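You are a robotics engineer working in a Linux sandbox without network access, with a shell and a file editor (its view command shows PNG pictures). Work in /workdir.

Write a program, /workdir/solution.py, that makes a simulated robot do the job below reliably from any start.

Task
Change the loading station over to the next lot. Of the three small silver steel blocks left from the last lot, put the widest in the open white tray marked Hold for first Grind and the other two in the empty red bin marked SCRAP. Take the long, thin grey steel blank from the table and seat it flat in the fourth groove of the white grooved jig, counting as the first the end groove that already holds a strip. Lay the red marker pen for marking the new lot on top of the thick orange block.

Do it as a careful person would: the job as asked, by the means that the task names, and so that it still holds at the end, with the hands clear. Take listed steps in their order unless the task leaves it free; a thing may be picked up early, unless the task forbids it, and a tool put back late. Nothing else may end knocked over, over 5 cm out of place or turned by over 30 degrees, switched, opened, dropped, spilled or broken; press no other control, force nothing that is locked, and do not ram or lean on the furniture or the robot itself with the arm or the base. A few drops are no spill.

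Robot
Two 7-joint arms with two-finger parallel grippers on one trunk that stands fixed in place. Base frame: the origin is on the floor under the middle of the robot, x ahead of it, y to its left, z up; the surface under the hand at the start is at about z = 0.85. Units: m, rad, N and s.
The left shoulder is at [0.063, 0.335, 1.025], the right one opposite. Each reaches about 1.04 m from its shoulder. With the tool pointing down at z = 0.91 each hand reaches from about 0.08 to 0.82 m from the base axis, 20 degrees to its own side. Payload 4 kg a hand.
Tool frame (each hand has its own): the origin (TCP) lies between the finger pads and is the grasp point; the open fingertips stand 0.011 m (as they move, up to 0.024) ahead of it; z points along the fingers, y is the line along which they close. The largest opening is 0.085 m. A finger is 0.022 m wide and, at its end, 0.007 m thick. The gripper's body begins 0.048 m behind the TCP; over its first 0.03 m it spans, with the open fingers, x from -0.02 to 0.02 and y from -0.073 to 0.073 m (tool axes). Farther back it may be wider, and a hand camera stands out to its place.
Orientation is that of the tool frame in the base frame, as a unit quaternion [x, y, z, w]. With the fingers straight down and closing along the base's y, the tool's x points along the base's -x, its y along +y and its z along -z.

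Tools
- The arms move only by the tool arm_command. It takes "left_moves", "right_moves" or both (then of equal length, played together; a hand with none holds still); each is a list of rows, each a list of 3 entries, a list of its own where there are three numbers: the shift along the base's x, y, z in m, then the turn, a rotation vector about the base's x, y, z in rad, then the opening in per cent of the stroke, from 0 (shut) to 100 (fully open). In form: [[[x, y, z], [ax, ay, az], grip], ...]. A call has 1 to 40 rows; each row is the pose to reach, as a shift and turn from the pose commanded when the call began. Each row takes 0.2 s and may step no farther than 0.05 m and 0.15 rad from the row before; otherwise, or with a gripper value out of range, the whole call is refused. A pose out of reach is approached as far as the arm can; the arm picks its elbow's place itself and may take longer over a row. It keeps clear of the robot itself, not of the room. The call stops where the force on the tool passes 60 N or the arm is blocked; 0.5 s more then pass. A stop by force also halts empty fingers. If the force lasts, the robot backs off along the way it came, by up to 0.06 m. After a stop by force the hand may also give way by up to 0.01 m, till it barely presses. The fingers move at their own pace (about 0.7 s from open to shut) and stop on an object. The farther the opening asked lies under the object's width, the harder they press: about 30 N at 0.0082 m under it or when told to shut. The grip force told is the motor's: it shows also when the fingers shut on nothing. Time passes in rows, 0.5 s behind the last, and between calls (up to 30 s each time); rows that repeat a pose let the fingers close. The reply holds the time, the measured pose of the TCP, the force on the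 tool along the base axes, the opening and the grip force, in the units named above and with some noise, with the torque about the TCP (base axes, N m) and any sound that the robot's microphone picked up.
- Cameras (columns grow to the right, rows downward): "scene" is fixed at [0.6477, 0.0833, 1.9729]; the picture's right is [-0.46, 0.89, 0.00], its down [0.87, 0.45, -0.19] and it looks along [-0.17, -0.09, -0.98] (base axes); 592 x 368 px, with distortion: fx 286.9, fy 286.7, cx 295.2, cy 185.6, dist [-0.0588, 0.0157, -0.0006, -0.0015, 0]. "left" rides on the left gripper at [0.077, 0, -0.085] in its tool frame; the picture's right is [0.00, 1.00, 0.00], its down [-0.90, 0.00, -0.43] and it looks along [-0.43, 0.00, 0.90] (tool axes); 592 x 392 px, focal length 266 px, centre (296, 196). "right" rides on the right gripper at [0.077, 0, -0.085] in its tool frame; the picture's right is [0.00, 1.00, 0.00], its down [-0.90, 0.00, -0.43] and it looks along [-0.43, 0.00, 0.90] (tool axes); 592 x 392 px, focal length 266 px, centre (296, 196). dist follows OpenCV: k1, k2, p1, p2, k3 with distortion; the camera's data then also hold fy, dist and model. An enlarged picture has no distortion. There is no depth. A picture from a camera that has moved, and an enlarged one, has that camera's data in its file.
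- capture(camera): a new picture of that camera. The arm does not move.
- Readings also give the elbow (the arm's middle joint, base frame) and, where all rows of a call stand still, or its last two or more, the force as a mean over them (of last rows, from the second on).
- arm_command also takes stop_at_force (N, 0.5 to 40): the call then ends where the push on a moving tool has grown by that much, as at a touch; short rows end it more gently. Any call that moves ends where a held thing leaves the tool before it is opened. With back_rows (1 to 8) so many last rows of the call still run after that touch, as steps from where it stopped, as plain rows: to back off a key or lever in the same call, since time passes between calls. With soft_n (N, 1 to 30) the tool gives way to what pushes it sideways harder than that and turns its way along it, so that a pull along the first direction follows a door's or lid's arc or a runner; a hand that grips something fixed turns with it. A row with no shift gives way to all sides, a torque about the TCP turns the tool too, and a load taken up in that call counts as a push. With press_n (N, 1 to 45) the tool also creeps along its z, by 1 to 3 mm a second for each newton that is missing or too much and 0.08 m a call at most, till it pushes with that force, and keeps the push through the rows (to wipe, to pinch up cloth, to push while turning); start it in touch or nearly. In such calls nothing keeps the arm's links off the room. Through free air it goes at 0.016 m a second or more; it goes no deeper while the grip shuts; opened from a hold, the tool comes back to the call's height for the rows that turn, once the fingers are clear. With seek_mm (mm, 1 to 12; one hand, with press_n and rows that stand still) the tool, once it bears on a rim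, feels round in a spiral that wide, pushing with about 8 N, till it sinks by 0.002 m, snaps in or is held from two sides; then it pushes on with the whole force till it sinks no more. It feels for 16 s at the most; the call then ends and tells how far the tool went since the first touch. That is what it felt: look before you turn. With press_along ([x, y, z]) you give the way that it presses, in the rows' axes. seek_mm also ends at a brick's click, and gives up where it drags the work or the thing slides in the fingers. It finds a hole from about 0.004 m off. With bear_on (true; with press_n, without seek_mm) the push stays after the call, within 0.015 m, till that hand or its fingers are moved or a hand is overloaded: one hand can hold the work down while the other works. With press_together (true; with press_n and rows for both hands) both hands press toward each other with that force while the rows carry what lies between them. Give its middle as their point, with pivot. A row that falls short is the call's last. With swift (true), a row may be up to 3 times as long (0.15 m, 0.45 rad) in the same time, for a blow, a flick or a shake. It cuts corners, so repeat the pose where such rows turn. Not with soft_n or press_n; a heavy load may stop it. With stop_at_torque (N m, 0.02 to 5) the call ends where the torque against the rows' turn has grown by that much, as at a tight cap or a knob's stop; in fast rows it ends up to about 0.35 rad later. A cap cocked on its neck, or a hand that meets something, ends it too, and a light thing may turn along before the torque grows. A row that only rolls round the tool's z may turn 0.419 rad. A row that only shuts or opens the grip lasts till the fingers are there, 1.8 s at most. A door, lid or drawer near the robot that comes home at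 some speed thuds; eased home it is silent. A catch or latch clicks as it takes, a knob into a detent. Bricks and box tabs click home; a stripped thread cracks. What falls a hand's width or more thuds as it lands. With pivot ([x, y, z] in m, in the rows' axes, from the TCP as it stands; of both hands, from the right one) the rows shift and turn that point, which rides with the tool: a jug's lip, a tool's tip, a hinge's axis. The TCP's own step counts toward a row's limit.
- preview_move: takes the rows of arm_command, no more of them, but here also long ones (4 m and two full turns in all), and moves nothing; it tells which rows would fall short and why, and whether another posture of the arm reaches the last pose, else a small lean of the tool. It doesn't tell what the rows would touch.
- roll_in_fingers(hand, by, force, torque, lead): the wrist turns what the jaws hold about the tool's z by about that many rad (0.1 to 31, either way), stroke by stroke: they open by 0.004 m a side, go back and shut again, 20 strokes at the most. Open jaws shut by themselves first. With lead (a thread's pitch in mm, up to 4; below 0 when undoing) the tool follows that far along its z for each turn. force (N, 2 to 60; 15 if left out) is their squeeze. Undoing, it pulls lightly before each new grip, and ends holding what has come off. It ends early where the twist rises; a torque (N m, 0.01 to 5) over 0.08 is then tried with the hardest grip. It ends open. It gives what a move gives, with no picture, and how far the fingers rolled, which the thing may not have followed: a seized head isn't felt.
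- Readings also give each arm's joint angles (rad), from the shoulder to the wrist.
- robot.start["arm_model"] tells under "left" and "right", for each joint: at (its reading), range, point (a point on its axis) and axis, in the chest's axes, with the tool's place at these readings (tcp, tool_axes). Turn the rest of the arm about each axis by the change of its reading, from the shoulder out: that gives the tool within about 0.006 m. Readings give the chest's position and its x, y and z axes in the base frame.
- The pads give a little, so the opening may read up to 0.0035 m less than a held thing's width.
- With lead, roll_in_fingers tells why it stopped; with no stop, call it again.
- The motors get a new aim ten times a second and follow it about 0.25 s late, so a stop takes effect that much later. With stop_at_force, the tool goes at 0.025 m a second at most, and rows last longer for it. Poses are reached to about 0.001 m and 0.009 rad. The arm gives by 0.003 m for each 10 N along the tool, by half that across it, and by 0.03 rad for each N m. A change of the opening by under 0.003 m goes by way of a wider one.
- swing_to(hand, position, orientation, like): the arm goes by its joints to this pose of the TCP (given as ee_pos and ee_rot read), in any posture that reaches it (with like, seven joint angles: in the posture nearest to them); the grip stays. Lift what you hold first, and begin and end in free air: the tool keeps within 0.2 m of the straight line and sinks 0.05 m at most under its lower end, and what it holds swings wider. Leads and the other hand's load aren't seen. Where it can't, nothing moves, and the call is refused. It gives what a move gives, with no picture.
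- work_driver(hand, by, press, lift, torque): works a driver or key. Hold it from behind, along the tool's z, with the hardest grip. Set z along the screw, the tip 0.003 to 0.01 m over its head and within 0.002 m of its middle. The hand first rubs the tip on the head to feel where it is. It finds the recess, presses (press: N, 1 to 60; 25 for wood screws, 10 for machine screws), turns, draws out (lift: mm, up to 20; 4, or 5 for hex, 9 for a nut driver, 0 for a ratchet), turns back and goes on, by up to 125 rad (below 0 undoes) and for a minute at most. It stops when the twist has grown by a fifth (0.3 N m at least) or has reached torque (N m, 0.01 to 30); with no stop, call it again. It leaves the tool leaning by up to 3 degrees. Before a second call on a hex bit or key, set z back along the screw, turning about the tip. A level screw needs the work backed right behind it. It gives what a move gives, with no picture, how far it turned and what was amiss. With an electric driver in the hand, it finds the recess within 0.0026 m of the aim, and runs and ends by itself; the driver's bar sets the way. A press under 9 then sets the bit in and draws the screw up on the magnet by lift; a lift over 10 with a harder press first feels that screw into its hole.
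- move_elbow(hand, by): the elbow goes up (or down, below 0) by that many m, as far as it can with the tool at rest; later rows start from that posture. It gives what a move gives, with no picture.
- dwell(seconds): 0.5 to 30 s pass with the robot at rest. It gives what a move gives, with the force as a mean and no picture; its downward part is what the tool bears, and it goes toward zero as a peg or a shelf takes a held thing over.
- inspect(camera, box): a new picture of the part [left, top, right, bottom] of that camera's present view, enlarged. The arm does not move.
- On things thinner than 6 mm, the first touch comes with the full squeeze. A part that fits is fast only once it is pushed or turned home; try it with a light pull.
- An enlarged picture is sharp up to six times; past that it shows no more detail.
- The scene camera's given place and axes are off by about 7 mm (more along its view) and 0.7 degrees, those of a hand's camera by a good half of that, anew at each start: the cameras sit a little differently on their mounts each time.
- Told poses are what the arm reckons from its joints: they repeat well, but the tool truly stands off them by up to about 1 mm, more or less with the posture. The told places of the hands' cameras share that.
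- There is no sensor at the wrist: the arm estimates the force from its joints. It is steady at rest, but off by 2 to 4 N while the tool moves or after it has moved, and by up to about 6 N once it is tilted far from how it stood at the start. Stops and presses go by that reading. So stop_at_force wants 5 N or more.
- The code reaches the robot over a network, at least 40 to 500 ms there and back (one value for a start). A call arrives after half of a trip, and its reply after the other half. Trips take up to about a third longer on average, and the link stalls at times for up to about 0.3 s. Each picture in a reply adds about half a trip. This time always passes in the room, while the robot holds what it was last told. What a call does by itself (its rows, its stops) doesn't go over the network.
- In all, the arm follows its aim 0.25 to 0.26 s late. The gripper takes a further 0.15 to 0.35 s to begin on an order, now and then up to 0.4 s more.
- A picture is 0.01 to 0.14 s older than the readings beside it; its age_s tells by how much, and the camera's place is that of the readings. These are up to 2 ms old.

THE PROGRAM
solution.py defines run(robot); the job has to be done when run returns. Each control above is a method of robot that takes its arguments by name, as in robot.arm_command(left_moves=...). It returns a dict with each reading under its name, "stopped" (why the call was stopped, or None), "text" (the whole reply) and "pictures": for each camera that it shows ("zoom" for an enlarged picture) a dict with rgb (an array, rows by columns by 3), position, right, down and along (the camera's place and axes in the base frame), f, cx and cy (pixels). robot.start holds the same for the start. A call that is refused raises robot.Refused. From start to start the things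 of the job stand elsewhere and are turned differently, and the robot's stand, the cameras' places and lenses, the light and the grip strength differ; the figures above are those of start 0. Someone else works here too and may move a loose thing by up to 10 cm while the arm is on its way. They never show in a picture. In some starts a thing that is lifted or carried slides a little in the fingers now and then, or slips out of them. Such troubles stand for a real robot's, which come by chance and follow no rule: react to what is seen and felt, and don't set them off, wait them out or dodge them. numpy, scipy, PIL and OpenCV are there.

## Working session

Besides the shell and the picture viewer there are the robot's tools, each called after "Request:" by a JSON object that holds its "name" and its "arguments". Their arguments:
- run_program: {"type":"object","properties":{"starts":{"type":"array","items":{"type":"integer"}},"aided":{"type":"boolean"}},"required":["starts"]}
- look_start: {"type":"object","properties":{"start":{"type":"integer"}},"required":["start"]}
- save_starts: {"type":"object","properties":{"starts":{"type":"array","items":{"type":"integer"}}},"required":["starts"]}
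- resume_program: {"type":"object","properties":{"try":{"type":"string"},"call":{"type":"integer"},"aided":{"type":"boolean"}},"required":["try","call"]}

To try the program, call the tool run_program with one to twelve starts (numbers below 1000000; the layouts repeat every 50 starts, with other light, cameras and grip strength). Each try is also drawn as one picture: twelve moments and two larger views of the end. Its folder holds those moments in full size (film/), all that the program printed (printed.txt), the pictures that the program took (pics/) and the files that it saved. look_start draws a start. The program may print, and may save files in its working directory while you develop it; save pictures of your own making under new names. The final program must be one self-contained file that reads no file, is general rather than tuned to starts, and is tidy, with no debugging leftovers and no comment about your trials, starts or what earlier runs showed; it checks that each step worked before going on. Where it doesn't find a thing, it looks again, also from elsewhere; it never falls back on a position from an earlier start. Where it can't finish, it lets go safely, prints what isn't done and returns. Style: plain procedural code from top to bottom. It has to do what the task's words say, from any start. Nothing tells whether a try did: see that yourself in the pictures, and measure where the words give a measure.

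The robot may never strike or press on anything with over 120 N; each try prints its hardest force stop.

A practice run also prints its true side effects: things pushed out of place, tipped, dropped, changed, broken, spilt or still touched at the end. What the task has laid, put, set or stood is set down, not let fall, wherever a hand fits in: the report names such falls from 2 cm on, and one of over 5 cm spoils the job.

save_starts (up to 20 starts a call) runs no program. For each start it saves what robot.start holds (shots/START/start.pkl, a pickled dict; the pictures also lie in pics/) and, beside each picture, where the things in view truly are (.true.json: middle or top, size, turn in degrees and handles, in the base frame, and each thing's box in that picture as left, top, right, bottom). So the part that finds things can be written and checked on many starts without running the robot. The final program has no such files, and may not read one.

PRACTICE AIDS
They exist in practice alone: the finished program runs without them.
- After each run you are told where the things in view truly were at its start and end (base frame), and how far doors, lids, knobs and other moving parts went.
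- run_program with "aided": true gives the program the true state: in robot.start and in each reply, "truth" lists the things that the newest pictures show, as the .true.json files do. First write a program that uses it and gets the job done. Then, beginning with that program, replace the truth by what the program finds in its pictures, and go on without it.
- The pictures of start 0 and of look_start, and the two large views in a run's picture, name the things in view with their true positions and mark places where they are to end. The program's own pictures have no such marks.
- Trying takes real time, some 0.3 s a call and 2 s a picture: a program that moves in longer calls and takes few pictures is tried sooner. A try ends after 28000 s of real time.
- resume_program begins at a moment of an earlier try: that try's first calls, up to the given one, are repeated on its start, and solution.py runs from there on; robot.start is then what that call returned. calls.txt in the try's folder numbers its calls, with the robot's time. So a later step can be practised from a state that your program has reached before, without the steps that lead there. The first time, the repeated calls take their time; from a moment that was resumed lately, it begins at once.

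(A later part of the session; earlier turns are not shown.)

```bash
cd /workdir; cat p_shapes.py p_vision.py
```

```text
"""Changes the loading station over to the next lot. Units: m, rad, N."""
from itertools import permutations, product

import cv2
import numpy as np
from scipy.ndimage import gaussian_filter, gaussian_filter1d, maximum_filter1d
from scipy.optimize import least_squares
from scipy.spatial.transform import Rotation

TABLE = 0.85
GROOVE_FLOOR = TABLE + 0.051
PITCH = 0.0355          # from groove to groove
MOUNT_ERROR = np.array([0.003, 0.003, 0.006, 0.005, 0.005, 0.005])


# ---------------------------------------------------------------- what the things look like
# Each thing has its own frame: x along it, z up from what it stands on. The jig's frame lies in
# the middle of the fourth groove from the closed end of the cross channel, with y toward that end.
# A leaning blank is known by its lower end; its frame is the one it would have if it lay flat.

def mirrored(layer, x, y, length, breadth):
    """A part of a shape together with its mirror images."""
    return [(layer, a, b, length, breadth) for a in {x, -x} for b in {y, -y}]


def loop(length, width, z, corner=0.001):
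    """The four edges of a level rectangle, anticlockwise, without its corners."""
    x, y = length / 2, width / 2
    return [((-x + corner, -y, z), (x - corner, -y, z)), ((x, -y + corner, z), (x, y - corner, z)),
            ((x - corner, y, z), (-x + corner, y, z)), ((-x, y - corner, z), (-x, -y + corner, z))]


def steel_bar(length, width, height, step, least, zoom, gaps):
    return {"size": (length, width, height), "cell": 0.001, "step": step, "period": 180, "apart": 0.012,
            "parts": mirrored("side", length / 4, width / 2, length / 2 - 0.004, 0)
            + mirrored("end", length / 2, 0, 0, width - 0.003)
            + mirrored("no side", length / 2 + 0.011, width / 2, 0.004, 0)
            + mirrored("calm", 0, width / 2 + 0.009, length, 0.004)
            + mirrored("plain", length / 4, 0, length / 2, width - 0.003),
            "level": height, "least": least, "sure": 0.48, "gaps": gaps,
            "view turn": 0, "view height": 0.1, "zoom": zoom}


def groove_edges():
    """The upper edges of the jig's grooves and cross channel, with the brighter top on their left."""
    edges = []
    for y in PITCH * np.arange(-4, 4):
        for near, far in ((0.016, 0.085), (-0.085, -0.016)):
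            edges += [((far, y - 0.0075), (near, y - 0.0075)), ((near, y + 0.0075), (far, y + 0.0075))]
        edges += [((0.0888, y + 0.005), (0.0888, y - 0.005)), ((-0.0888, y - 0.005), (-0.0888, y + 0.005))]
        if -4.5 * PITCH < y - PITCH < 0.5 * PITCH:
            edges += [((0.0115, y - 0.011), (0.0115, y - 0.025)), ((-0.0115, y - 0.025), (-0.0115, y - 0.011))]
    return [((*a, 0.056), (*b, 0.056)) for a, b in edges]


NARROW, WIDE = [148, 76, 444, 272], [92, 10, 500, 280]
SHAPES = {
    "block 20": steel_bar(0.035, 0.020, 0.009, 6, 0.28, NARROW, [(0.018, 0.0215), (0.033, 0.0365), (0.0078, 0.0095)]),
    "block 10": steel_bar(0.035, 0.010, 0.009, 6, 0.28, NARROW, [(0.0035, 0.011), (0.033, 0.0365)]),
    "block 5": steel_bar(0.035, 0.005, 0.009, 6, 0.28, NARROW, [(0.0035, 0.011), (0.033, 0.0365)]),
    "blank": steel_bar(0.172, 0.012, 0.002, 1.5, 0.36, WIDE, [(0.0117, 0.0135)]),
    "leaning blank": {
        **steel_bar(0.172, 0.012, 0.002, 3, 0.36, WIDE, [(0.008, 0.0135)]), "period": 360, "apart": 0.04,
        "parts": [("side", x, y, 0.022, 0) for x in (-0.073, -0.049) for y in (-0.006, 0.006)]
        + [("no side", -0.097, y, 0.004, 0) for y in (-0.006, 0.006)]
        + [("end", -0.086, 0, 0, 0.009), ("plain", -0.061, 0, 0.05, 0.009)]},
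    "marker": {
        "size": (0.135, 0.018, 0.018), "level": 0.009, "cell": 0.002, "step": 3, "period": 360, "apart": 0.03,
        "parts": [("red", 0.034, 0, 0.016, 0.008), ("red", 0.055, 0, 0.016, 0.008),
                  ("warm", -0.064, 0, 0.004, 0.008), ("plain", -0.048, 0, 0.02, 0.008),
                  ("plain", 0.004, 0, 0.02, 0.008), ("end", 0.0675, 0, 0, 0.008),
                  ("side", 0.045, 0.009, 0.036, 0), ("side", 0.045, -0.009, 0.036, 0)],
        "edges": loop(0.135, 0.018, 0.009, 0.004), "reach": (0.005, 0.003, 0.002),
        "least": 0.55, "sure": 0.68, "gaps": [(0.014, 0.024)], "view turn": 0, "view height": 0.1, "zoom": WIDE},
    "orange block": {
        "size": (0.198, 0.079, 0.05), "level": 0.05, "cell": 0.003, "step": 3, "period": 180, "apart": 0.05,
        "parts": mirrored("orange", 0.05, 0.02, 0.09, 0.034)
        + mirrored("side", 0.05, 0.0395, 0.09, 0) + mirrored("end", 0.099, 0, 0, 0.07),
        "corners": [(x, y, z) for x in (-0.099, 0.099) for y in (-0.0395, 0.0395) for z in (0, 0.05)],
        "above": 0, "layer": "warm", "sign": 1, "reach": (0.02, 0.008, 0.003),
        "least": 0.5, "sure": 0.6, "view turn": np.pi / 2, "view height": 0.11, "zoom": None},
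    "bin": {
        "size": (0.302, 0.102, 0.115), "level": 0.115, "cell": 0.004, "step": 4, "period": 360, "apart": 0.05,
        "parts": [("red", x, y, 0.075, 0.04) for x in (-0.06, 0.02, 0.105) for y in (-0.025, 0.025)]
        + [("side", x, y, 0.11, 0) for x in (-0.035, 0.085) for y in (-0.05, 0.05)],
        "corners": [(x, y, z) for y in (-0.051, 0.051)
                    for x, z in ((0.151, 0), (0.151, 0.115), (-0.098, 0.115), (-0.151, 0.062), (-0.13, 0))],
        "above": 0.05, "layer": "red", "sign": 1, "reach": (0.04, 0.025, 0.01, 0.004),
        "least": 0.5, "sure": 0.6, "view turn": np.pi / 2, "view height": 0.06, "zoom": None},
    "tray": {
        "size": (0.26, 0.174, 0.052), "level": 0.052, "cell": 0.0025, "step": 2, "period": 180, "apart": 0.05,
        "parts": mirrored("side rim", 0.06, 0.0848, 0.11, 0) + mirrored("end rim", 0.1275, 0.04, 0, 0.07)
        + mirrored("plain", 0.06, 0, 0.11, 0.15) + [("calm", 0, 0, 0.16, 0.08)],
        "edges": loop(0.26, 0.174, 0.052, 0.012) + [(b, a) for a, b in loop(0.251, 0.165, 0.052, 0.008)],
        "sign": 1, "reach": (0.006, 0.003, 0.002),
        "least": 0.55, "sure": 0.68, "view turn": np.pi / 2, "view height": 0.11, "zoom": None},
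    "jig": {
        "size": (0.198, 0.345, 0.056), "level": 0.056, "cell": 0.0025, "step": 2, "period": 360, "apart": 0.02,
        "parts": [("warm", 0, y, 0.016, 0.01) for y in (-0.155, -0.145, -0.1, -0.05, 0.034, 0.042, 0.05)]
        + [("plain", 0, y, 0.016, 0.005) for y in (0.072, 0.079, 0.086)] + mirrored("plain", 0.06, 0, 0.05, 0.24)
        + mirrored("plain", 0.024, 0.04, 0.006, 0.08) + [("plain", x, -0.12, 0.006, 0.06) for x in (-0.024, 0.024)],
        "edges": groove_edges(), "sign": 1, "reach": (0.006, 0.003, 0.0015, 0.001),
        "least": 0.6, "sure": 0.75, "view turn": 0, "view height": 0.11, "zoom": None},
}
BLOCKS = ("block 20", "block 10", "block 5")
STEEL = BLOCKS + ("blank", "leaning blank")
LARGE = ("jig", "orange block", "bin", "tray")


# ---------------------------------------------------------------- pictures

def unit(vectors):
    return vectors / np.linalg.norm(vectors, axis=-1, keepdims=True)


def wrapped(angle, near, period=2 * np.pi):
    return near + (angle - near + period / 2) % period - period / 2


def place(pose, points):
    """Points of a thing's own frame in the base frame; pose is (x, y, yaw)."""
    c, s = np.cos(pose[2]), np.sin(pose[2])
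    return np.asarray(points, float) @ [[c, s, 0], [-s, c, 0], [0, 0, 1]] + [pose[0], pose[1], 0]


def local(pose, points):
    """Where points of the base frame lie in a thing's own frame (x and y)."""
    c, s = np.cos(pose[2]), np.sin(pose[2])
    return (np.asarray(points, float)[..., :2] - pose[:2]) @ [[c, -s], [s, c]]


def relative(frame, pose):
    """A pose in a thing's own frame, with its ends not told apart."""
    return np.r_[local(frame, pose), wrapped(pose[2] - frame[2], 0, np.pi)]


def alike(pose, other, distance, turn):
    difference = relative(pose, other)
    return np.linalg.norm(difference[:2]) < distance and abs(difference[2]) < turn


def mounted(view, mount):
    """The view with its told place corrected by a shift and a turn in the camera's axes."""
    position, axes = view["told"]
    return {**view, "position": position + axes @ mount[:3],
            "axes": axes @ Rotation.from_rotvec(mount[3:]).as_matrix()}


def make_view(picture, mount):
    axes = np.column_stack([picture["right"], picture["down"], picture["along"]])
    rgb = picture["rgb"].astype(np.float32)
    return mounted({"rgb": cv2.GaussianBlur(rgb, (0, 0), 0.8), "free": np.ones(rgb.shape[:2], np.uint8),
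                    "grey": np.log(rgb @ np.float32([0.2, 0.5, 0.3]) + 20),
                    "told": (np.array(picture["position"]), Rotation.from_matrix(axes).as_matrix()),
                    "f": picture["f"], "centre": np.array([picture["cx"], picture["cy"]])}, mount)


def project(view, points):
    rays = (np.asarray(points, float) - view["position"]) @ view["axes"]
    return view["centre"] + view["f"] * rays[..., :2] / np.maximum(rays[..., 2:], 1e-3)


def masked(view, bodies):
    """The view without what these bodies, given by their corners, cover."""
    free = view["free"].copy()
    for corners in bodies:
        cv2.fillConvexPoly(free, cv2.convexHull(np.int32(project(view, corners).clip(-2e4, 2e4))), 0)
    return {**view, "free": free}


def sample(image, pixels):
    flat = (pixels - 0.5).astype(np.float32).reshape(len(pixels), -1, 2)
    values = cv2.remap(image, flat, None, cv2.INTER_LINEAR, borderMode=cv2.BORDER_REPLICATE)
    return values.reshape(pixels.shape[:-1] + image.shape[2:])


def in_view(view, pixels, border):
    inside = (pixels > border).all(-1) & (pixels < np.array(view["free"].shape[::-1]) - border).all(-1)
    return inside & (sample(view["free"], pixels) > 0).reshape(inside.shape)


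def difference(view, pose, earlier, earlier_pose, z):
    """The view, less the brightness that an earlier one showed on the same points of a thing's top."""
    pixels = np.dstack(np.indices(view["free"].shape)[::-1]) + 0.5
    rays = np.insert((pixels - view["centre"]) / view["f"], 2, 1, axis=2) @ view["axes"].T
    points = view["position"] + rays * (z - view["position"][2]) / np.minimum(rays[..., 2:], -0.01)
    pixels = project(earlier, place(earlier_pose, np.insert(local(pose, points), 2, z, axis=2)))
    before = sample(earlier["grey"], pixels)
    change = view["grey"] - before - np.median(view["grey"] - before)
    slack = 0.02 + 0.3 * cv2.morphologyEx(before, cv2.MORPH_GRADIENT, np.ones((3, 3)))
    return {**view, "grey": change - np.clip(change, -slack, slack), "free": view["free"] & in_view(earlier, pixels, 1)}


def ramp(values, low, high):
    return np.clip((values - low) / (high - low), 0, 1)


def colours(rgb):
    """How well each pixel fits the colours that the things are told apart by."""
    r, g, b = np.moveaxis(rgb, -1, 0)
    top = np.maximum(np.maximum(r, g), b) + 5
    saturation = 1 - (np.minimum(np.minimum(r, g), b) + 5) / top
    redness, yellowness = (r - g) / top, (g - b) / top
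    return {"plain": ramp(saturation, 0.36, 0.24) * ramp(top, 45, 80),
            "warm": ramp(redness, 0.2, 0.35),
            "red": ramp(redness, 0.35, 0.5) * ramp(yellowness, 0.085, 0.045),
            "orange": ramp(redness, 0.3, 0.45) * ramp(yellowness, 0.03, 0.07) * ramp(top, 110, 150)}


def colour_along(view, layer, points):
    return colours(sample(view["rgb"], project(view, points)))[layer]


def search(view, shapes, centre, half, base=TABLE, count=8):
    """Matches shapes of one kind to the picture, seen from above, where they stand at the base height.

    A shape's parts are rectangles, each of which should show an edge or a colour.
    Gives the best separate matches round the centre as (score, name, pose)."""
    kind, half = SHAPES[shapes[0]], np.asarray(half)
    cell, margin = kind["cell"], max(kind["size"]) / 2 + 0.02
    corner = np.asarray(centre[:2]) - half - margin
    xs, ys = (corner[i] + np.arange(0, 2 * (half[i] + margin), cell / 2) for i in (0, 1))
    pixels = project(view, np.stack(np.broadcast_arrays(xs[None], ys[:, None], base + kind["level"]), -1))
    seen = in_view(view, pixels, 1)
    if seen.sum() * cell ** 2 / 4 < kind["size"][0] * kind["size"][1] / 2:
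        return []
    left, top, width, height = cv2.boundingRect(seen.astype(np.uint8))
    crop = np.s_[top:top + height // 2 * 2, left:left + width // 2 * 2]
    corner = np.array([xs[left], ys[top]]) + cell / 4
    size = np.array([width // 2, height // 2])
    rgb, grey, seen = (cv2.resize(image, size, interpolation=cv2.INTER_AREA) for image in (
        sample(view["rgb"], pixels[crop]), sample(view["grey"], pixels[crop]), np.float32(seen[crop])))
    sharp = cv2.GaussianBlur(grey, (0, 0), 0.6) - cv2.GaussianBlur(grey, (0, 0), 2.5)
    slope = np.hypot(*np.gradient(sharp))
    noise = 0.004 + 0.8 * np.quantile(slope[seen > 0.9], 0.35)
    maps = {**colours(rgb), "calm": 1 / (1 + (cv2.blur(slope, (3, 3)) / (2.5 * noise)) ** 2)}
    needed = {part[0] for name in shapes for part in SHAPES[name]["parts"]}
    hidden = np.float32(0 if shapes[0] in STEEL else 0.3)
    maps = {name: maps[name] * seen + max(hidden, 0.4 if name == "calm" else 0.15) * (1 - seen)
            for name in needed & set(maps)}

    found = []
    for yaw in np.radians(np.arange(0, kind["period"], kind["step"])):
        turn = np.array([[np.cos(yaw), -np.sin(yaw)], [np.sin(yaw), np.cos(yaw)]])
        extent = np.int32(abs(turn.T) @ size)
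        warp = np.c_[turn, size / 2 - turn @ extent / 2]
        turned = {name: cv2.warpAffine(image, warp, extent, flags=cv2.INTER_LINEAR | cv2.WARP_INVERSE_MAP)
                  for name, image in {**maps, "sharp": sharp, "seen": seen}.items()}
        shown = turned["seen"] > 0.9
        for name, dx, dy, run, across in (("side", 0, 1, (9, 1), (3, 1)), ("end", 1, 0, (1, 5), (1, 3))):
            if name in needed:
                edge = cv2.blur(cv2.Sobel(turned["sharp"], -1, dx, dy, ksize=1, scale=0.5), run) ** 2
                askew = cv2.blur(cv2.Sobel(turned["sharp"], -1, dy, dx, ksize=1, scale=0.5) ** 2, run)
                edge /= cv2.dilate(edge, np.ones(across), iterations=3) + askew + (2 * noise) ** 2
                turned[name] = np.where(shown, cv2.dilate(edge, np.ones(across)), hidden)
                turned["no " + name] = 1 - turned[name]
            if name + " rim" in needed:
                ridge = -cv2.blur(cv2.Sobel(turned["sharp"], -1, 2 * dx, 2 * dy, ksize=1), run)
                ridge = cv2.dilate(np.maximum(ridge, 0), np.ones(across))
                turned[name + " rim"] = np.where(shown, ridge / (ridge + 2 * noise), hidden)
        pad = int(margin / cell) + 2
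        logs = {}
        for name in shapes:
            total = np.zeros(extent[::-1], np.float32)
            for layer, u, v, length, breadth in SHAPES[name]["parts"]:
                window = (int(length / cell / 2) * 2 + 1, int(breadth / cell / 2) * 2 + 1)
                if (layer, window) not in logs:
                    mean = np.pad(cv2.blur(turned[layer], window), pad)
                    logs[layer, window] = np.log(np.maximum(mean, 0) + 0.03)
                column, row = pad + round(u / cell), pad + round(v / cell)
                total += logs[layer, window][row:row + extent[1], column:column + extent[0]]
            total /= len(SHAPES[name]["parts"])
            peaks = (total == cv2.dilate(total, np.ones((9, 9)))) & (total > np.log(max(0.3, hidden + 0.06)))
            for row, column in np.argwhere(peaks):
                at = corner + cell * (warp @ [column, row, 1])
                if (abs(at - centre[:2]) <= half).all():
                    found.append((float(np.exp(total[row, column])), name, np.r_[at, yaw]))
    return best_apart(found, kind["apart"], count)


def best_apart(matches, apart, count):
    kept = []
    for match in sorted(matches, key=lambda match: -match[0]):
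        if all(np.linalg.norm(match[2][:2] - other[2][:2]) > apart for other in kept):
            kept.append(match)
        if len(kept) == count:
            break
    return kept
```

```bash
cd /workdir; cat p_find.py
```

```text
# ---------------------------------------------------------------- finding the things

# From where the table is searched, in the frame of the jig's first place.
LOOKOUTS = [(-0.12, -0.1), (-0.12, 0.14), (-0.12, 0.36), (0.06, 0.36), (0.06, 0.1), (0.08, -0.1), (0.22, 0.44)]
TABLE_EDGE = -0.24

# Where the search for the large things begins, in the same frame.
NEIGHBOURS = [("bin", 0.17, -0.07, np.pi / 2), ("orange block", 0.02, 0.18, 0), ("tray", 0.28, 0.42, np.pi / 2)]

# What a small thing can lie on, and how high that is.
SURFACES = {"table": TABLE, "jig": TABLE + 0.056, "orange block": TABLE + 0.05,
            "tray": TABLE + 0.0035, "bin": TABLE + 0.0035}


def own_parts(cell, hand):
    """The corners of the fingers and of the load, which the hand's camera sees."""
    stance, half, load = cell[hand]["stance"], cell[hand]["gap"] / 2, cell[hand]["load"]
    tips = 1.8 * (2 * half) ** 2
    parts = [[(0.013, half - 0.002, half + 0.012, tips - 0.002), (0.015, half - 0.002, half + 0.02, tips + 0.04)],
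             [(0.021, half, half + 0.03, tips + 0.034), (0.021, 0, 0.08, 0.09)]]
    bodies = [[(x, side * y, z) for width, inner, outer, z in part for x in (-width, width) for y in (inner, outer)]
              for part in parts for side in (-1, 1)]
    if load:
        bodies.append(load_points(load, 0.003, SHAPES[load["name"]]["level"]))
    return [stance[:3] + hand_turn(stance).apply(body) for body in bodies]


def box_corners(box):
    pose, length, width, top = box
    return place(pose, [(x, y, z) for x in (-length, length) for y in (-width, width) for z in (TABLE, top)])


def table_cover(cell):
    """The corners of the large things, whose edges must not be taken for a small thing's."""
    fixed = [box_corners(box) for box in boxes(cell, leave_out=cell["things"])]
    return fixed + [np.vstack([box_corners(box) for box in solids(name, pose)])
                    for name, pose in cell["things"].items() if name in LARGE]


def look(cell, hand, box=None):
    if box is None:
        picture = cell["robot"].capture(camera=hand)["pictures"][hand]
    else:
        picture = cell["robot"].inspect(camera=hand, box=box)["pictures"]["zoom"]
    return masked(make_view(picture, cell[hand]["mount"]), own_parts(cell, hand))


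def holder(cell):
    """The hand that holds something, if one does."""
    return next((hand for hand in SIDE if cell[hand]["load"]), None)


def hands_for(cell, *points):
    """Both hands, first the one that has less far to reach; where both reach well, one that sees goes first."""
    far = {hand: max(np.linalg.norm(point[:2] - shoulder(hand)[:2]) for point in points) for hand in SIDE}
    return sorted(SIDE, key=lambda hand: far[hand] if hand in cell["seeing"] else max(far[hand], 0.7))


def go_over(cell, hands, point, height, yaws, ahead=0.0):
    """Takes the first of the hands that can to where its camera looks at the point, and tells which."""
    for hand in [holder(cell)] if holder(cell) in cell["seeing"] else [h for h in hands if h in cell["seeing"]]:
        away = outward(hand, point)
        options = [(np.r_[point[:2] + ahead * heading(yaw + turn) - (height + more) * np.sin(tilt) * away,
                          point[2] + (height + more) * np.cos(tilt), yaw + turn, tilt * away],
                    0.03 * abs(tilt) + 0.04 * abs(turn) + 0.3 * more)
                   for yaw in yaws for turn in (0, -0.25, 0.25, -0.5, 0.5)
                   for tilt in (0, 0.15, -0.15, 0.3, -0.3, 0.45, 0.6, 0.75) for more in (0, 0.05)]
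        opening = cell[hand]["opening"] if cell[hand]["load"] else STROKE
        stance = best_stance(cell, hand, options, hand_points(opening, cell[hand]["load"]), 0.012)
        if stance is not None:
            use(cell, hand)
            cell[hand]["opening"] = opening
            travel(cell, hand, stance)
            return hand
    return None


def lies_within(cell, surface, point, margin=0.0):
    if surface == "table":
        return local(cell["station"], point)[0] > TABLE_EDGE
    if surface == "jig":
        pose, *half, _ = solids("jig", cell["things"]["jig"])[0]
    else:
        pose, half = cell["things"][surface], np.divide(SHAPES[surface]["size"][:2], 2)
    return (abs(local(pose, point)) + margin < half).all()


def kind_of(names):
    """The shapes that a picture is matched to: a block is told from the others by fitting all three."""
    return BLOCKS if names[0] in BLOCKS else names[:1]


def leaning_blanks(cell, view, centre, half):
    """Matches for a blank with one end on the table and the other on a known thing; a pose ends with the slope."""
    matches, along = [], np.arange(0.02, 0.175, 0.002)
    for score, name, pose in search(masked(view, table_cover(cell)), ["leaning blank"], centre, half):
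        sharp, pose, slope = fit_leaning(view, pose)
        line = place(pose, np.c_[along - SHAPES[name]["size"][0] / 2, 0 * along, 0 * along])
        prop = max(np.arctan((abs(local(box, line)) - 0.003 < size).all(1) * (top - TABLE) / along).max()
                   for box, *size, top in boxes(cell, STEEL))
        if 0 < prop < 0.72 and abs(slope - prop) < 0.2:
            matches.append((0.8 * sharp * score, name, np.r_[pose, (slope + prop) / 2]))
    return matches


def seen_near(cell, view, names, centre, half, surface):
    """The things of the names' kind that a view shows on a surface, the surest first, as (score, name, pose).

    Small things that are surely there are noted as being in the hands' way."""
    if names[0] == "jig":
        # What has fallen on the jig can spoil the search, but hardly the fit of its many edges.
        pose, share = fit(view, "jig", cell["things"]["jig"])
        return best_apart([(share, "jig", pose)] + detect(view, names, centre, half), 0.02, 8)
    if names[0] in LARGE:
        return detect(view, names, centre, half)
    if surface != "table" and not lies_within(cell, surface, centre, -max(half)):
        return []
    cover = table_cover(cell) if surface == "table" else []
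    matches = detect(masked(view, cover), kind_of(names), centre, half, SURFACES[surface])
    matches = [match for match in matches if lies_within(cell, surface, match[2])]
    if surface == "table" and "blank" in names and not any(score > SHAPES["blank"]["sure"] for score, _, _ in matches):
        matches = best_apart(matches + leaning_blanks(cell, view, centre, half), 0, 8)
    for score, name, pose in matches[::-1]:
        if surface == "table" and name != "leaning blank" and score > SHAPES[name]["sure"]:
            cell["things"][name] = pose
    return matches


def look_closely(cell, hands, names, match, surface, other_side=False):
    """Looks at a match from just above, and follows it till it is squarely in view. Gives it anew, or None."""
    _, name, pose = match
    shape, side = SHAPES[name], cell["view yaw"] + np.pi
    for _ in range(3):
        yaw = wrapped(pose[2] + shape["view turn"], side, np.pi)
        hand = go_over(cell, hands, np.r_[pose[:2], SURFACES[surface] + shape["size"][2]], shape["view height"],
                       [yaw] if other_side else [yaw, yaw + np.pi], 0.03 * (name in LARGE))
        if hand is None:
            return None
        cell["view yaw"] = cell[hand]["stance"][3]
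        matches = seen_near(cell, look(cell, hand, shape["zoom"]), names, pose, (0.13, 0.13), surface)
        matches = [match for match in matches if match[1] in names and match[0] > shape["least"]]
        if not matches:
            return None
        match = max(matches, key=lambda match: match[0] - 3 * min(np.linalg.norm(match[2][:2] - pose[:2]), 0.04))
        if alike(match[2], pose, 0.025, 0.3):
            return match
        pose = match[2]
    return None


def surely(match, names):
    return match is not None and match[1] in names and match[0] > SHAPES[match[1]]["sure"]


def confirm(cell, hands, names, match, surface):
    """Makes sure of a match from close by, and from the other side too where it is faint from the first."""
    first = look_closely(cell, hands, names, match, surface)
    if surely(first, names) or (first is None and not surely(match, names)):
        return first
    second = look_closely(cell, hands, names, first or match, surface, other_side=True)
    if surely(second, names):
        return second
    if first is None or second is None:
        return None
    x, y, turn = abs(relative(first[2], second[2]))
    same = y < 0.004 and turn < 0.1 and x < 0.1 * SHAPES[first[1]]["size"][0]
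    return max(first, second, key=lambda match: match[0]) if same else None


def near_any(pose, places, distance):
    return sum(np.linalg.norm(pose[:2] - other[:2]) < distance for other in places)


def jig_views(cell):
    """Three views that between them show the jig's top and what may stick out over it, each with the jig's pose."""
    jig, hand, views = cell["things"]["jig"], cell["seeing"][0], []
    for x, y, turn in ((0, 0.02, np.pi), (0, -0.04, 0), (-0.07, 0.04, 0)):
        if not go_over(cell, [hand], place(jig, [x, y, SURFACES["jig"]]), 0.13, [jig[2] + turn]):
            break
        view = look(cell, hand)
        views.append((view, fit(view, "jig", jig)[0]))
    return views


def least_change(changes, name, pose, base):
    """How much the top of a steel thing differs from what was there before, in the view where it does so least."""
    top = [(x, y, 1) for x in np.linspace(-0.45, 0.45, 20) for y in (-0.3, 0, 0.3)]
    points = place(pose, np.multiply(top, SHAPES[name]["size"]) + [0, 0, base])
    shown = [sample(change["grey"], project(change, points))[in_view(change, project(change, points), 1)]
             for change in changes]
    return min((abs(values).mean() for values in shown if len(values) > 20), default=0)


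def steel_on_jig(cell, names):
    """Matches for steel things on the jig, where it looks different from how it did before the job began."""
    changes = [difference(*now, *bare, SURFACES["jig"]) for now, bare in zip(jig_views(cell), cell["bare jig"])]
    matches = [(score * ramp(least_change(changes, name, pose, base), 0.01, 0.05), name, pose)
               for change in changes for base in (SURFACES["jig"], GROOVE_FLOOR)
               for score, name, pose in detect(change, kind_of(names), cell["things"]["jig"], (0.11, 0.18), base)
               if name in names and lies_within(cell, "jig", pose)]
    return best_apart(matches, 0.012, 8)


def blocks_in_bin(cell, names):
    """Sure matches for blocks on the floor of the bin, looked at over both of its long walls."""
    pose, matches = cell["things"]["bin"], []
    for turn in (np.pi / 2, -np.pi / 2) if names[0] in BLOCKS else ():
        hand = go_over(cell, hands_for(cell, pose), np.r_[pose[:2], TABLE + 0.115], 0.06, [pose[2] + turn], 0.05)
        if hand:
            matches += seen_near(cell, look(cell, hand), names, pose, (0.16, 0.16), "bin")
    return best_apart([match for match in matches if match[1] in names and match[0] > 0.5], 0.012, 8)


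def find(cell, names, near, surfaces=("table",), not_at=(), goal=()):
    """Searches for one of the named things, from where it should be outward. Gives name, pose and surface."""
    spots = [near[:2]] + sorted((place(cell["station"], [x, y, 0])[:2] for x, y in LOOKOUTS),
                                key=lambda spot: np.linalg.norm(spot - near[:2]))
    for yaw in (0, np.pi):
        for surface, matches_on in (("jig", steel_on_jig), ("bin", blocks_in_bin)):
            if names[0] in STEEL and surface in surfaces:
                surfaces = [other for other in surfaces if other != surface]
                for score, name, pose in matches_on(cell, names):
                    if score > SHAPES[name]["least"] and not near_any(pose, not_at, 0.015):
                        return name, pose, surface
        tried = list(not_at)
        for spot in spots:
            hand = go_over(cell, hands_for(cell, spot), np.r_[spot, TABLE], 0.18, [yaw])
            if hand is None:
                continue
            view = look(cell, hand)
            if "marker" not in names:
                seen_near(cell, view, ["marker"], spot, (0.2, 0.25), "table")
            sights = [(match, surface) for surface in surfaces
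                      for match in seen_near(cell, view, names, spot, (0.2, 0.25), surface)
                      if match[0] > 0.8 * SHAPES[match[1]]["least"] and not near_any(match[2], tried, 0.015)]
            sights.sort(key=lambda sight: -sight[0][0] * (1 if sight[0][1] in names else 0.4))
            for match, surface in sights[:3]:
                tried.append(match[2])
                match = confirm(cell, hands_for(cell, match[2], *goal), names, match, surface)
                if match and not near_any(match[2], not_at, 0.015):
                    return match[1], match[2], surface
        surfaces = SURFACES if names[0] not in LARGE else surfaces
    raise LookupError(f"found no {'block' if names[0] in BLOCKS else names[0]}")


def locate(cell, name, guess):
    """Brings the pose of one of the large things up to date."""
    match = confirm(cell, hands_for(cell, guess), [name], (0, name, guess), "table")
    pose = match[2] if match else find(cell, [name], guess)[1]
    cell["things"][name] = np.r_[pose[:2], wrapped(pose[2], guess[2], np.radians(SHAPES[name]["period"]))]


def still_there(cell, view, name):
    """Whether the view shows one of the large things where it is thought to stand."""
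    pose = cell["things"][name]
    return any(score > 0.35 and alike(found, pose, 0.008, 0.05)
               for score, _, found in seen_near(cell, view, [name], pose, (0.13, 0.13), "table")[:1])


def calibrate_hand(cell, hand):
    """Shows the jig to a hand's camera from two sides, and so finds how it sits on its mount.

    Gives the share of the jig's edges that the camera shows."""
    views, poses = [], []
    for turn, shift in ((0, -0.04), (np.pi, 0.02)):
        point = place(cell["things"]["jig"], [0, shift, SURFACES["jig"]])
        if not go_over(cell, [hand], point, 0.12, [wrapped(cell["things"]["jig"][2], 0, np.pi) + turn]):
            return 0
        views.append(look(cell, hand))
        matches = search(views[-1], ["jig"], point, (0.15, 0.15), count=3)
        fits = [calibrate(views[-1:], [pose]) for _, _, pose in matches]
        if not fits:
            return 0
        poses.append(max(fits, key=lambda fit: fit[2])[1])
    mount, jig, share = calibrate(views, poses)
    if share < 0.7:
        return 0
    cell[hand]["mount"], cell["things"]["jig"] = mount, jig
    return share


def calibrate_hands(cell):
    """Calibrates both cameras. One that shows much less than the other, as a dazzled one does, is not relied on."""
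    shares = dict.fromkeys(SIDE, 0)
    for hand in ("left", "right") * 2:
        if shares[hand] < 0.85:
            shares[hand] = calibrate_hand(cell, hand) or shares[hand]
    cell["seeing"] = [hand for hand in SIDE if shares[hand] > max(shares.values()) - 0.15]
    return any(shares.values())


def wide_views(cell):
    """Views of the table from high up: first from where the hands are, then from other places."""
    for hand in SIDE:
        yield look(cell, hand)
    for spot, (hand, other) in product(((0.36, -0.15), (0.45, -0.3), (0.3, 0.05), (0.45, 0.05)), permutations(SIDE)):
        move(cell, other, np.array([0.38, SIDE[other] * 0.65, 1.1, SIDE[other] * 1.5, 0, 0]))
        move(cell, hand, raised(hand, np.array([*spot, 1.1, SIDE[hand] * 0.6, 0, 0]), 1.1))
        yield look(cell, hand)


def face_screws(cell):
    """Turns the orange block's frame so that its screws lie on the side of -y."""
    pose, view = cell["things"]["orange block"], look(cell, min(SIDE, key=lambda hand: abs(cell[hand]["stance"][1])))
    heads = [place(pose, [(x + dx, y + dy, SURFACES["orange block"] + 0.002) for x in (-0.06, 0.06)
                          for dx in (-0.003, 0, 0.003) for dy in (-0.003, 0, 0.003)]) for y in (-0.01, 0.01)]
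    pose[2] += np.pi * np.argmin([colour_along(view, "warm", points).mean() for points in heads])


def survey(cell):
    """Finds the jig, calibrates the hands' cameras on it, and finds the large things round it."""
    for view in wide_views(cell):
        matches = search(view, ["jig"], (0.45, -0.1), (0.25, 0.4), count=3)
        fits = [calibrate([view], [pose]) for _, _, pose in matches]
        _, jig, share = max(fits, key=lambda fit: fit[2], default=(None, None, 0))
        if share > 0.5:
            cell["station"] = cell["things"]["jig"] = jig
            if calibrate_hands(cell):
                break
    else:
        raise LookupError("found no jig")
    cell["station"], cell["bare jig"] = cell["things"]["jig"], jig_views(cell)
    for name, x, y, turn in NEIGHBOURS:
        locate(cell, name, np.r_[place(cell["station"], [x, y, 0])[:2], cell["station"][2] + turn])
        if name == "orange block":
            face_screws(cell)
```

```bash
cd /workdir; cat p_fit.py; cat mont.py; cat build.sh
```

```text
def outline(view, name, pose, base):
    """Points on a thing's edges in its own frame, each with a second point just ahead of it."""
    shape = SHAPES[name]
    if "corners" in shape:
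        corners = np.array(shape["corners"])
        pixels = project(view, place(pose, corners) + [0, 0, base])
        hull = corners[cv2.convexHull(np.float32(pixels), clockwise=True, returnPoints=False)[:, 0]]
        edges = [edge for edge in zip(hull, np.roll(hull, -1, axis=0)) if min(edge[0][2], edge[1][2]) >= shape["above"]]
    else:
        edges = np.array(shape["edges"])
    points, ahead = [], []
    for start, end in edges:
        length = np.linalg.norm(end - start)
        count = int(np.clip(length / 0.004, 4, 30))
        points.append(start + (end - start) * (np.arange(count)[:, None] + 0.5) / count + [0, 0, base])
        ahead.append(points[-1] + (end - start) * 0.001 / length)
    return np.vstack(points), np.vstack(ahead)


def trace(view, name, pose, base, reach):
    """Looks for the thing's edges within reach of where the pose puts them."""
    shape = SHAPES[name]
    image = colours(view["rgb"])[shape["layer"]] if "layer" in shape else view["grey"]
    points, ahead = outline(view, name, pose, base)
    pixels = project(view, place(pose, points))
    along = unit(project(view, place(pose, ahead)) - pixels)
    normal = along[:, ::-1] * [1, -1]
    scale = view["f"] / np.maximum((place(pose, points) - view["position"]) @ view["axes"][:, 2], 0.05)
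    span = max(reach * np.median(scale), 1.5)
    offsets = np.arange(-np.ceil(span) - 3, np.ceil(span) + 3.1, 0.25)
    profiles = sample(image, pixels[:, None, None] + normal[:, None, None] * offsets[:, None, None]
                      + along[:, None, None] * np.arange(-3, 4)[:, None]).mean(2)
    slopes = 4 * gaussian_filter1d(profiles, 3, axis=1, order=1)
    slopes = slopes * shape["sign"] if "sign" in shape else abs(slopes)
    peaks = (slopes >= np.roll(slopes, 1, 1)) & (slopes > np.roll(slopes, -1, 1)) & (abs(offsets) <= span)
    best = (slopes * peaks * np.exp(-(offsets / span) ** 2)).argmax(1).clip(1, len(offsets) - 2)
    rows = np.arange(len(best))
    before, peak, after = (slopes[rows, best + k] for k in (-1, 0, 1))
    offset = offsets[best] + 0.125 * (before - after) / np.minimum(before - 2 * peak + after, -1e-9)
    shown = in_view(view, pixels, 4)
    strong = peak > (0.05 if "layer" in shape else 0.012)
    found = shown & peaks[rows, best] & strong
    return {"points": points[found], "pixels": (pixels + normal * offset[:, None])[found],
            "normal": normal[found], "scale": scale[found], "shown": shown.sum(), "count": len(shown)}


def misfit(view, pose, edges):
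    """How far each traced edge point lies from the model's edge."""
    shift = project(view, place(pose, edges["points"])) - edges["pixels"]
    return (shift * edges["normal"]).sum(1) / edges["scale"]


def fit(view, name, pose, base=TABLE, reaches=None):
    """Moves the pose till the model's edges lie on the picture's. Also gives the share that does."""
    for reach in reaches or SHAPES[name]["reach"]:
        edges, start = trace(view, name, pose, base, reach), pose
        if len(edges["points"]) < 8:
            return pose, 0.0
        pose = least_squares(lambda p: np.r_[misfit(view, p, edges), (p - start) * [0.05, 0.05, 0.002]] / reach,
                             start, loss="cauchy", f_scale=0.3, x_scale=[0.001, 0.001, 0.01], max_nfev=20).x
    close = abs(misfit(view, pose, edges)) < np.maximum(reach / 2, 0.6 / edges["scale"])
    return pose, close.sum() / max(edges["shown"], 0.6 * edges["count"])


def sharpness(view, pose, z, axis, run, offsets):
    """How sharp an edge runs along one of a thing's axes, over the run, at each of the offsets from that axis."""
    pieces = int((run[1] - run[0]) / 0.012) + 1
    along, across = np.meshgrid(np.linspace(*run, 12 * pieces), offsets, indexing="ij")
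    points = np.dstack([along, across][::1 - 2 * axis] + [np.full(along.shape, z)])
    grey = sample(view["grey"], project(view, place(pose, points))).reshape(pieces, 12, -1).mean(1)
    slopes = 4 * abs(gaussian_filter1d(grey, 3, order=1) - gaussian_filter1d(grey, 10, order=1))
    return np.exp(np.log(slopes + 0.01).mean(0)) - 0.01


def opposite_edges(view, pose, levels, axis, run, gap, reach):
    """Finds the two edges of a bar that lie a gap apart: gives their merit, middle and strengths, and the noise."""
    step = np.linalg.norm([*pose[:2], levels[0]] - view["position"]) / view["f"] / 4
    half, free = round(gap / 2 / step), int(reach / step) + 1
    offsets = step * np.arange(-half - free - 24, half + free + 25)
    top, foot = (sharpness(view, pose, z, axis, run, offsets) for z in levels)
    camera = local(pose, view["position"])[1 - axis]
    middles = np.arange(half + 24, len(offsets) - half - 24)
    strengths = [maximum_filter1d(np.hypot(top, 0.7 * foot) if side * camera > gap / 2 + 0.02 else abs(top), 3)
                 [middles + side * half] for side in (-1, 1)]
    noise = np.quantile(top, 0.25) + 0.0005
    merit = gaussian_filter1d(np.log(strengths[0] + noise) + np.log(strengths[1] + noise), 1)
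    best = merit.argmax()
    return merit[best], offsets[middles[best]], sorted(strength[best] for strength in strengths), noise


def fit_bar(view, names, pose, base, reach=0.008):
    """Fits the likeliest of some steel bars of one length near the pose. Gives (score, name, pose)."""
    length, _, height = SHAPES[names[0]]["size"]
    levels, end = (base + height, base), length / 2
    for turns in np.outer([0.002, 0.0005], np.arange(-4, 5)) / length:
        (_, shift, sides, noise), name, yaw = max(
            ((opposite_edges(view, pose + [0, 0, turn], levels, 0, (0.003 - end, end - 0.003),
                             SHAPES[name]["size"][1], reach), name, pose[2] + turn)
             for turn in turns for name in names), key=lambda option: option[0][0])
        pose = np.r_[place([*pose[:2], yaw], [0, shift, 0])[:2], yaw]
        half = SHAPES[name]["size"][1] / 2
        _, shift, ends, _ = opposite_edges(view, pose, levels, 1, (0.001 - half, half - 0.001), length, reach)
        pose, reach = np.r_[place(pose, [shift, 0, 0])[:2], yaw], 0.003
    offsets = np.arange(-0.02, 0.02, np.linalg.norm([*pose[:2], base] - view["position"]) / view["f"] / 4)
    beyond = [sharpness(view, pose, levels[0], 0, run, offsets) for run in (
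        (end + 0.008, end + 0.016), (-end - 0.016, -end - 0.008))]
    runs_on = max(min(edge[abs(offsets - y) < 0.0015].max() for y in (-half, half)) for edge in beyond)
    doubt = 3 * noise + 0.03 * sides[1]
    middle = place(pose, np.linspace([0.003 - end, 0, levels[0]], [end - 0.003, 0, levels[0]], 30))
    grey = colour_along(view, "plain", middle).mean()
    return grey * np.sqrt(sides[0] / (sides[0] + doubt + runs_on) * ends[0] / (ends[0] + doubt)), name, pose


def fit_leaning(view, pose):
    """Follows a blank up from its lower end. Gives a score, its pose and its slope."""
    length, width, height = SHAPES["blank"]["size"]
    foot = place(pose, [-length / 2, 0, TABLE])
    camera = view["position"] - foot

    def follow(slope, turn):
        yaw = pose[2] + turn + np.arctan(local(pose, view["position"])[1] / camera[2] * np.tan(slope))
        axes = Rotation.from_euler("ZY", [yaw, -slope]).as_matrix()
        level = {**view, "position": camera @ axes, "axes": axes.T @ view["axes"]}
        return *opposite_edges(level, np.zeros(3), (height, 0), 0, (0.003, length - 0.012), width, 0.003), level, yaw

    slope, turn = 0.3, 0.0
    for rise, swing in ((0.1, 0.008), (0.04, 0.003), (0.02, 0.001)):
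        turn = max(turn + swing * np.arange(-8, 9), key=lambda turn: follow(slope, turn)[0])
        slope = max(slope + rise * np.arange(-4, 5), key=lambda slope: follow(slope, turn)[0])
    _, shift, sides, noise, level, yaw = follow(slope, turn)
    grey = colour_along(level, "plain", np.linspace([0.003, shift, height], [length - 0.012, shift, height], 30)).mean()
    pose = np.r_[place([*foot[:2], yaw], [length / 2, shift, 0])[:2], yaw]
    return grey * sides[0] / (sides[0] + 3 * noise + 0.03 * sides[1]), pose, slope


def across_channel(view, jig):
    """The pose of a blank that bridges the jig's red cross channel, or None."""
    (length, width, height), step = SHAPES["blank"]["size"], 0.00025
    along, across = np.meshgrid(np.linspace(-0.007, 0.007, 8), np.arange(-0.16, 0.055, step))
    levels, bridges = [GROOVE_FLOOR + height] * 2, []
    for slope in np.arange(-0.8, 0.81, 0.02):
        pixels = project(view, place(jig, np.dstack([along, across + slope * along, 0 * along + levels[0]])))
        red, green, _ = np.moveaxis(sample(view["rgb"], pixels), -1, 0)
        rise = gaussian_filter1d(((red - green) / (red + 5)).mean(1), 2, order=1) * in_view(view, pixels, 1).all(1)
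        half = round(width / 2 * np.hypot(1, slope) / step)
        merit = np.sqrt(np.maximum(-rise[:-2 * half], 0) * np.maximum(rise[2 * half:], 0))
        bridges.append((merit.max(), across[merit.argmax() + half, 0], np.arctan(slope)))
    merit, y, turn = max(bridges)
    if merit < 0.015:
        return None
    pose = max((np.r_[place(jig, [0, y, 0])[:2], jig[2] + turn + more] for more in np.arange(-0.08, 0.081, 0.004)),
               key=lambda pose: opposite_edges(view, pose, levels, 0, (-0.06, 0.06), width, 0.0003)[0])
    shift = opposite_edges(view, pose, levels, 1, (0.002 - width / 2, width / 2 - 0.002), length, 0.03)[1]
    return np.r_[place(pose, [shift, 0, 0])[:2], pose[2]]


def detect(view, names, centre, half, base=TABLE, count=8):
    """The best matches for things of one kind near the centre, as (score, name, pose)."""
    matches = []
    for score, name, pose in search(view, names, centre, half, base, count):
        if name in STEEL:
            sharp, name, pose = fit_bar(view, names, pose, base)
            matches.append((sharp * np.sqrt(score), name, pose))
            continue
        for flip in (0, np.pi) if name == "bin" else (0,):
            fitted, share = fit(view, name, pose + [0, 0, flip], base)
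            matches.append((np.sqrt(share * score), name, fitted))
    return best_apart(matches, SHAPES[names[0]]["apart"], count)


def calibrate(views, poses):
    """Fits the camera's true place on its mount, and the jig's pose, to views of the jig.

    Also gives the share of the jig's edges that then lie where they should."""
    def errors(values):
        misses = np.concatenate([misfit(mounted(view, values[:6]), values[6:], edges)
                                 for view, edges in zip(views, traced)]) / (0.3 * reach)
        return np.r_[np.sign(misses) * np.sqrt(np.log1p(misses ** 2)), 4 * values[:6] / MOUNT_ERROR]

    values = np.r_[np.zeros(6), poses[0]]
    for reach in (0.012, 0.008, 0.004, 0.002, 0.001):
        traced = [trace(view, "jig", pose, TABLE, reach) for view, pose in zip(views, poses)]
        values = least_squares(errors, values, x_scale=0.001, max_nfev=30).x
        views, poses = [mounted(view, values[:6]) for view in views], [values[6:]] * len(views)
    return values[:6], values[6:], min(fit(view, "jig", values[6:], reaches=[0.001])[1] for view in views)
import sys,cv2,numpy as np
def mont(files,out,cols=2,scale=1.0,labels=None):
    ims=[cv2.imread(f) if isinstance(f,str) else f for f in files]
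    ims=[cv2.resize(i,None,fx=scale,fy=scale,interpolation=cv2.INTER_AREA if scale<1 else cv2.INTER_CUBIC) for i in ims]
    h=max(i.shape[0] for i in ims); w=max(i.shape[1] for i in ims)
    rows=(len(ims)+cols-1)//cols
    M=np.zeros((rows*h,cols*w,3),np.uint8)
    for k,i in enumerate(ims):
        if i.ndim==2: i=cv2.cvtColor(i,cv2.COLOR_GRAY2BGR)
        r,c=divmod(k,cols); M[r*h:r*h+i.shape[0],c*w:c*w+i.shape[1]]=i
        l=labels[k] if labels else (files[k].split('/')[-1][:-4] if isinstance(files[k],str) else str(k))
        cv2.putText(M,l,(c*w+3,r*h+13),0,0.45,(0,255,255),1)
    cv2.imwrite(out,M)
if __name__=='__main__':
    mont(sys.argv[4:],sys.argv[1],int(sys.argv[2]),float(sys.argv[3]))
cat p_shapes.py p_vision.py p_fit.py p_arm.py p_find.py p_job.py > solution.py
case "$1" in dev) cat d_spy.py >> solution.py;; shim) cat d_spy.py d_shim.py >> solution.py;; esac
python -m py_compile solution.py
```

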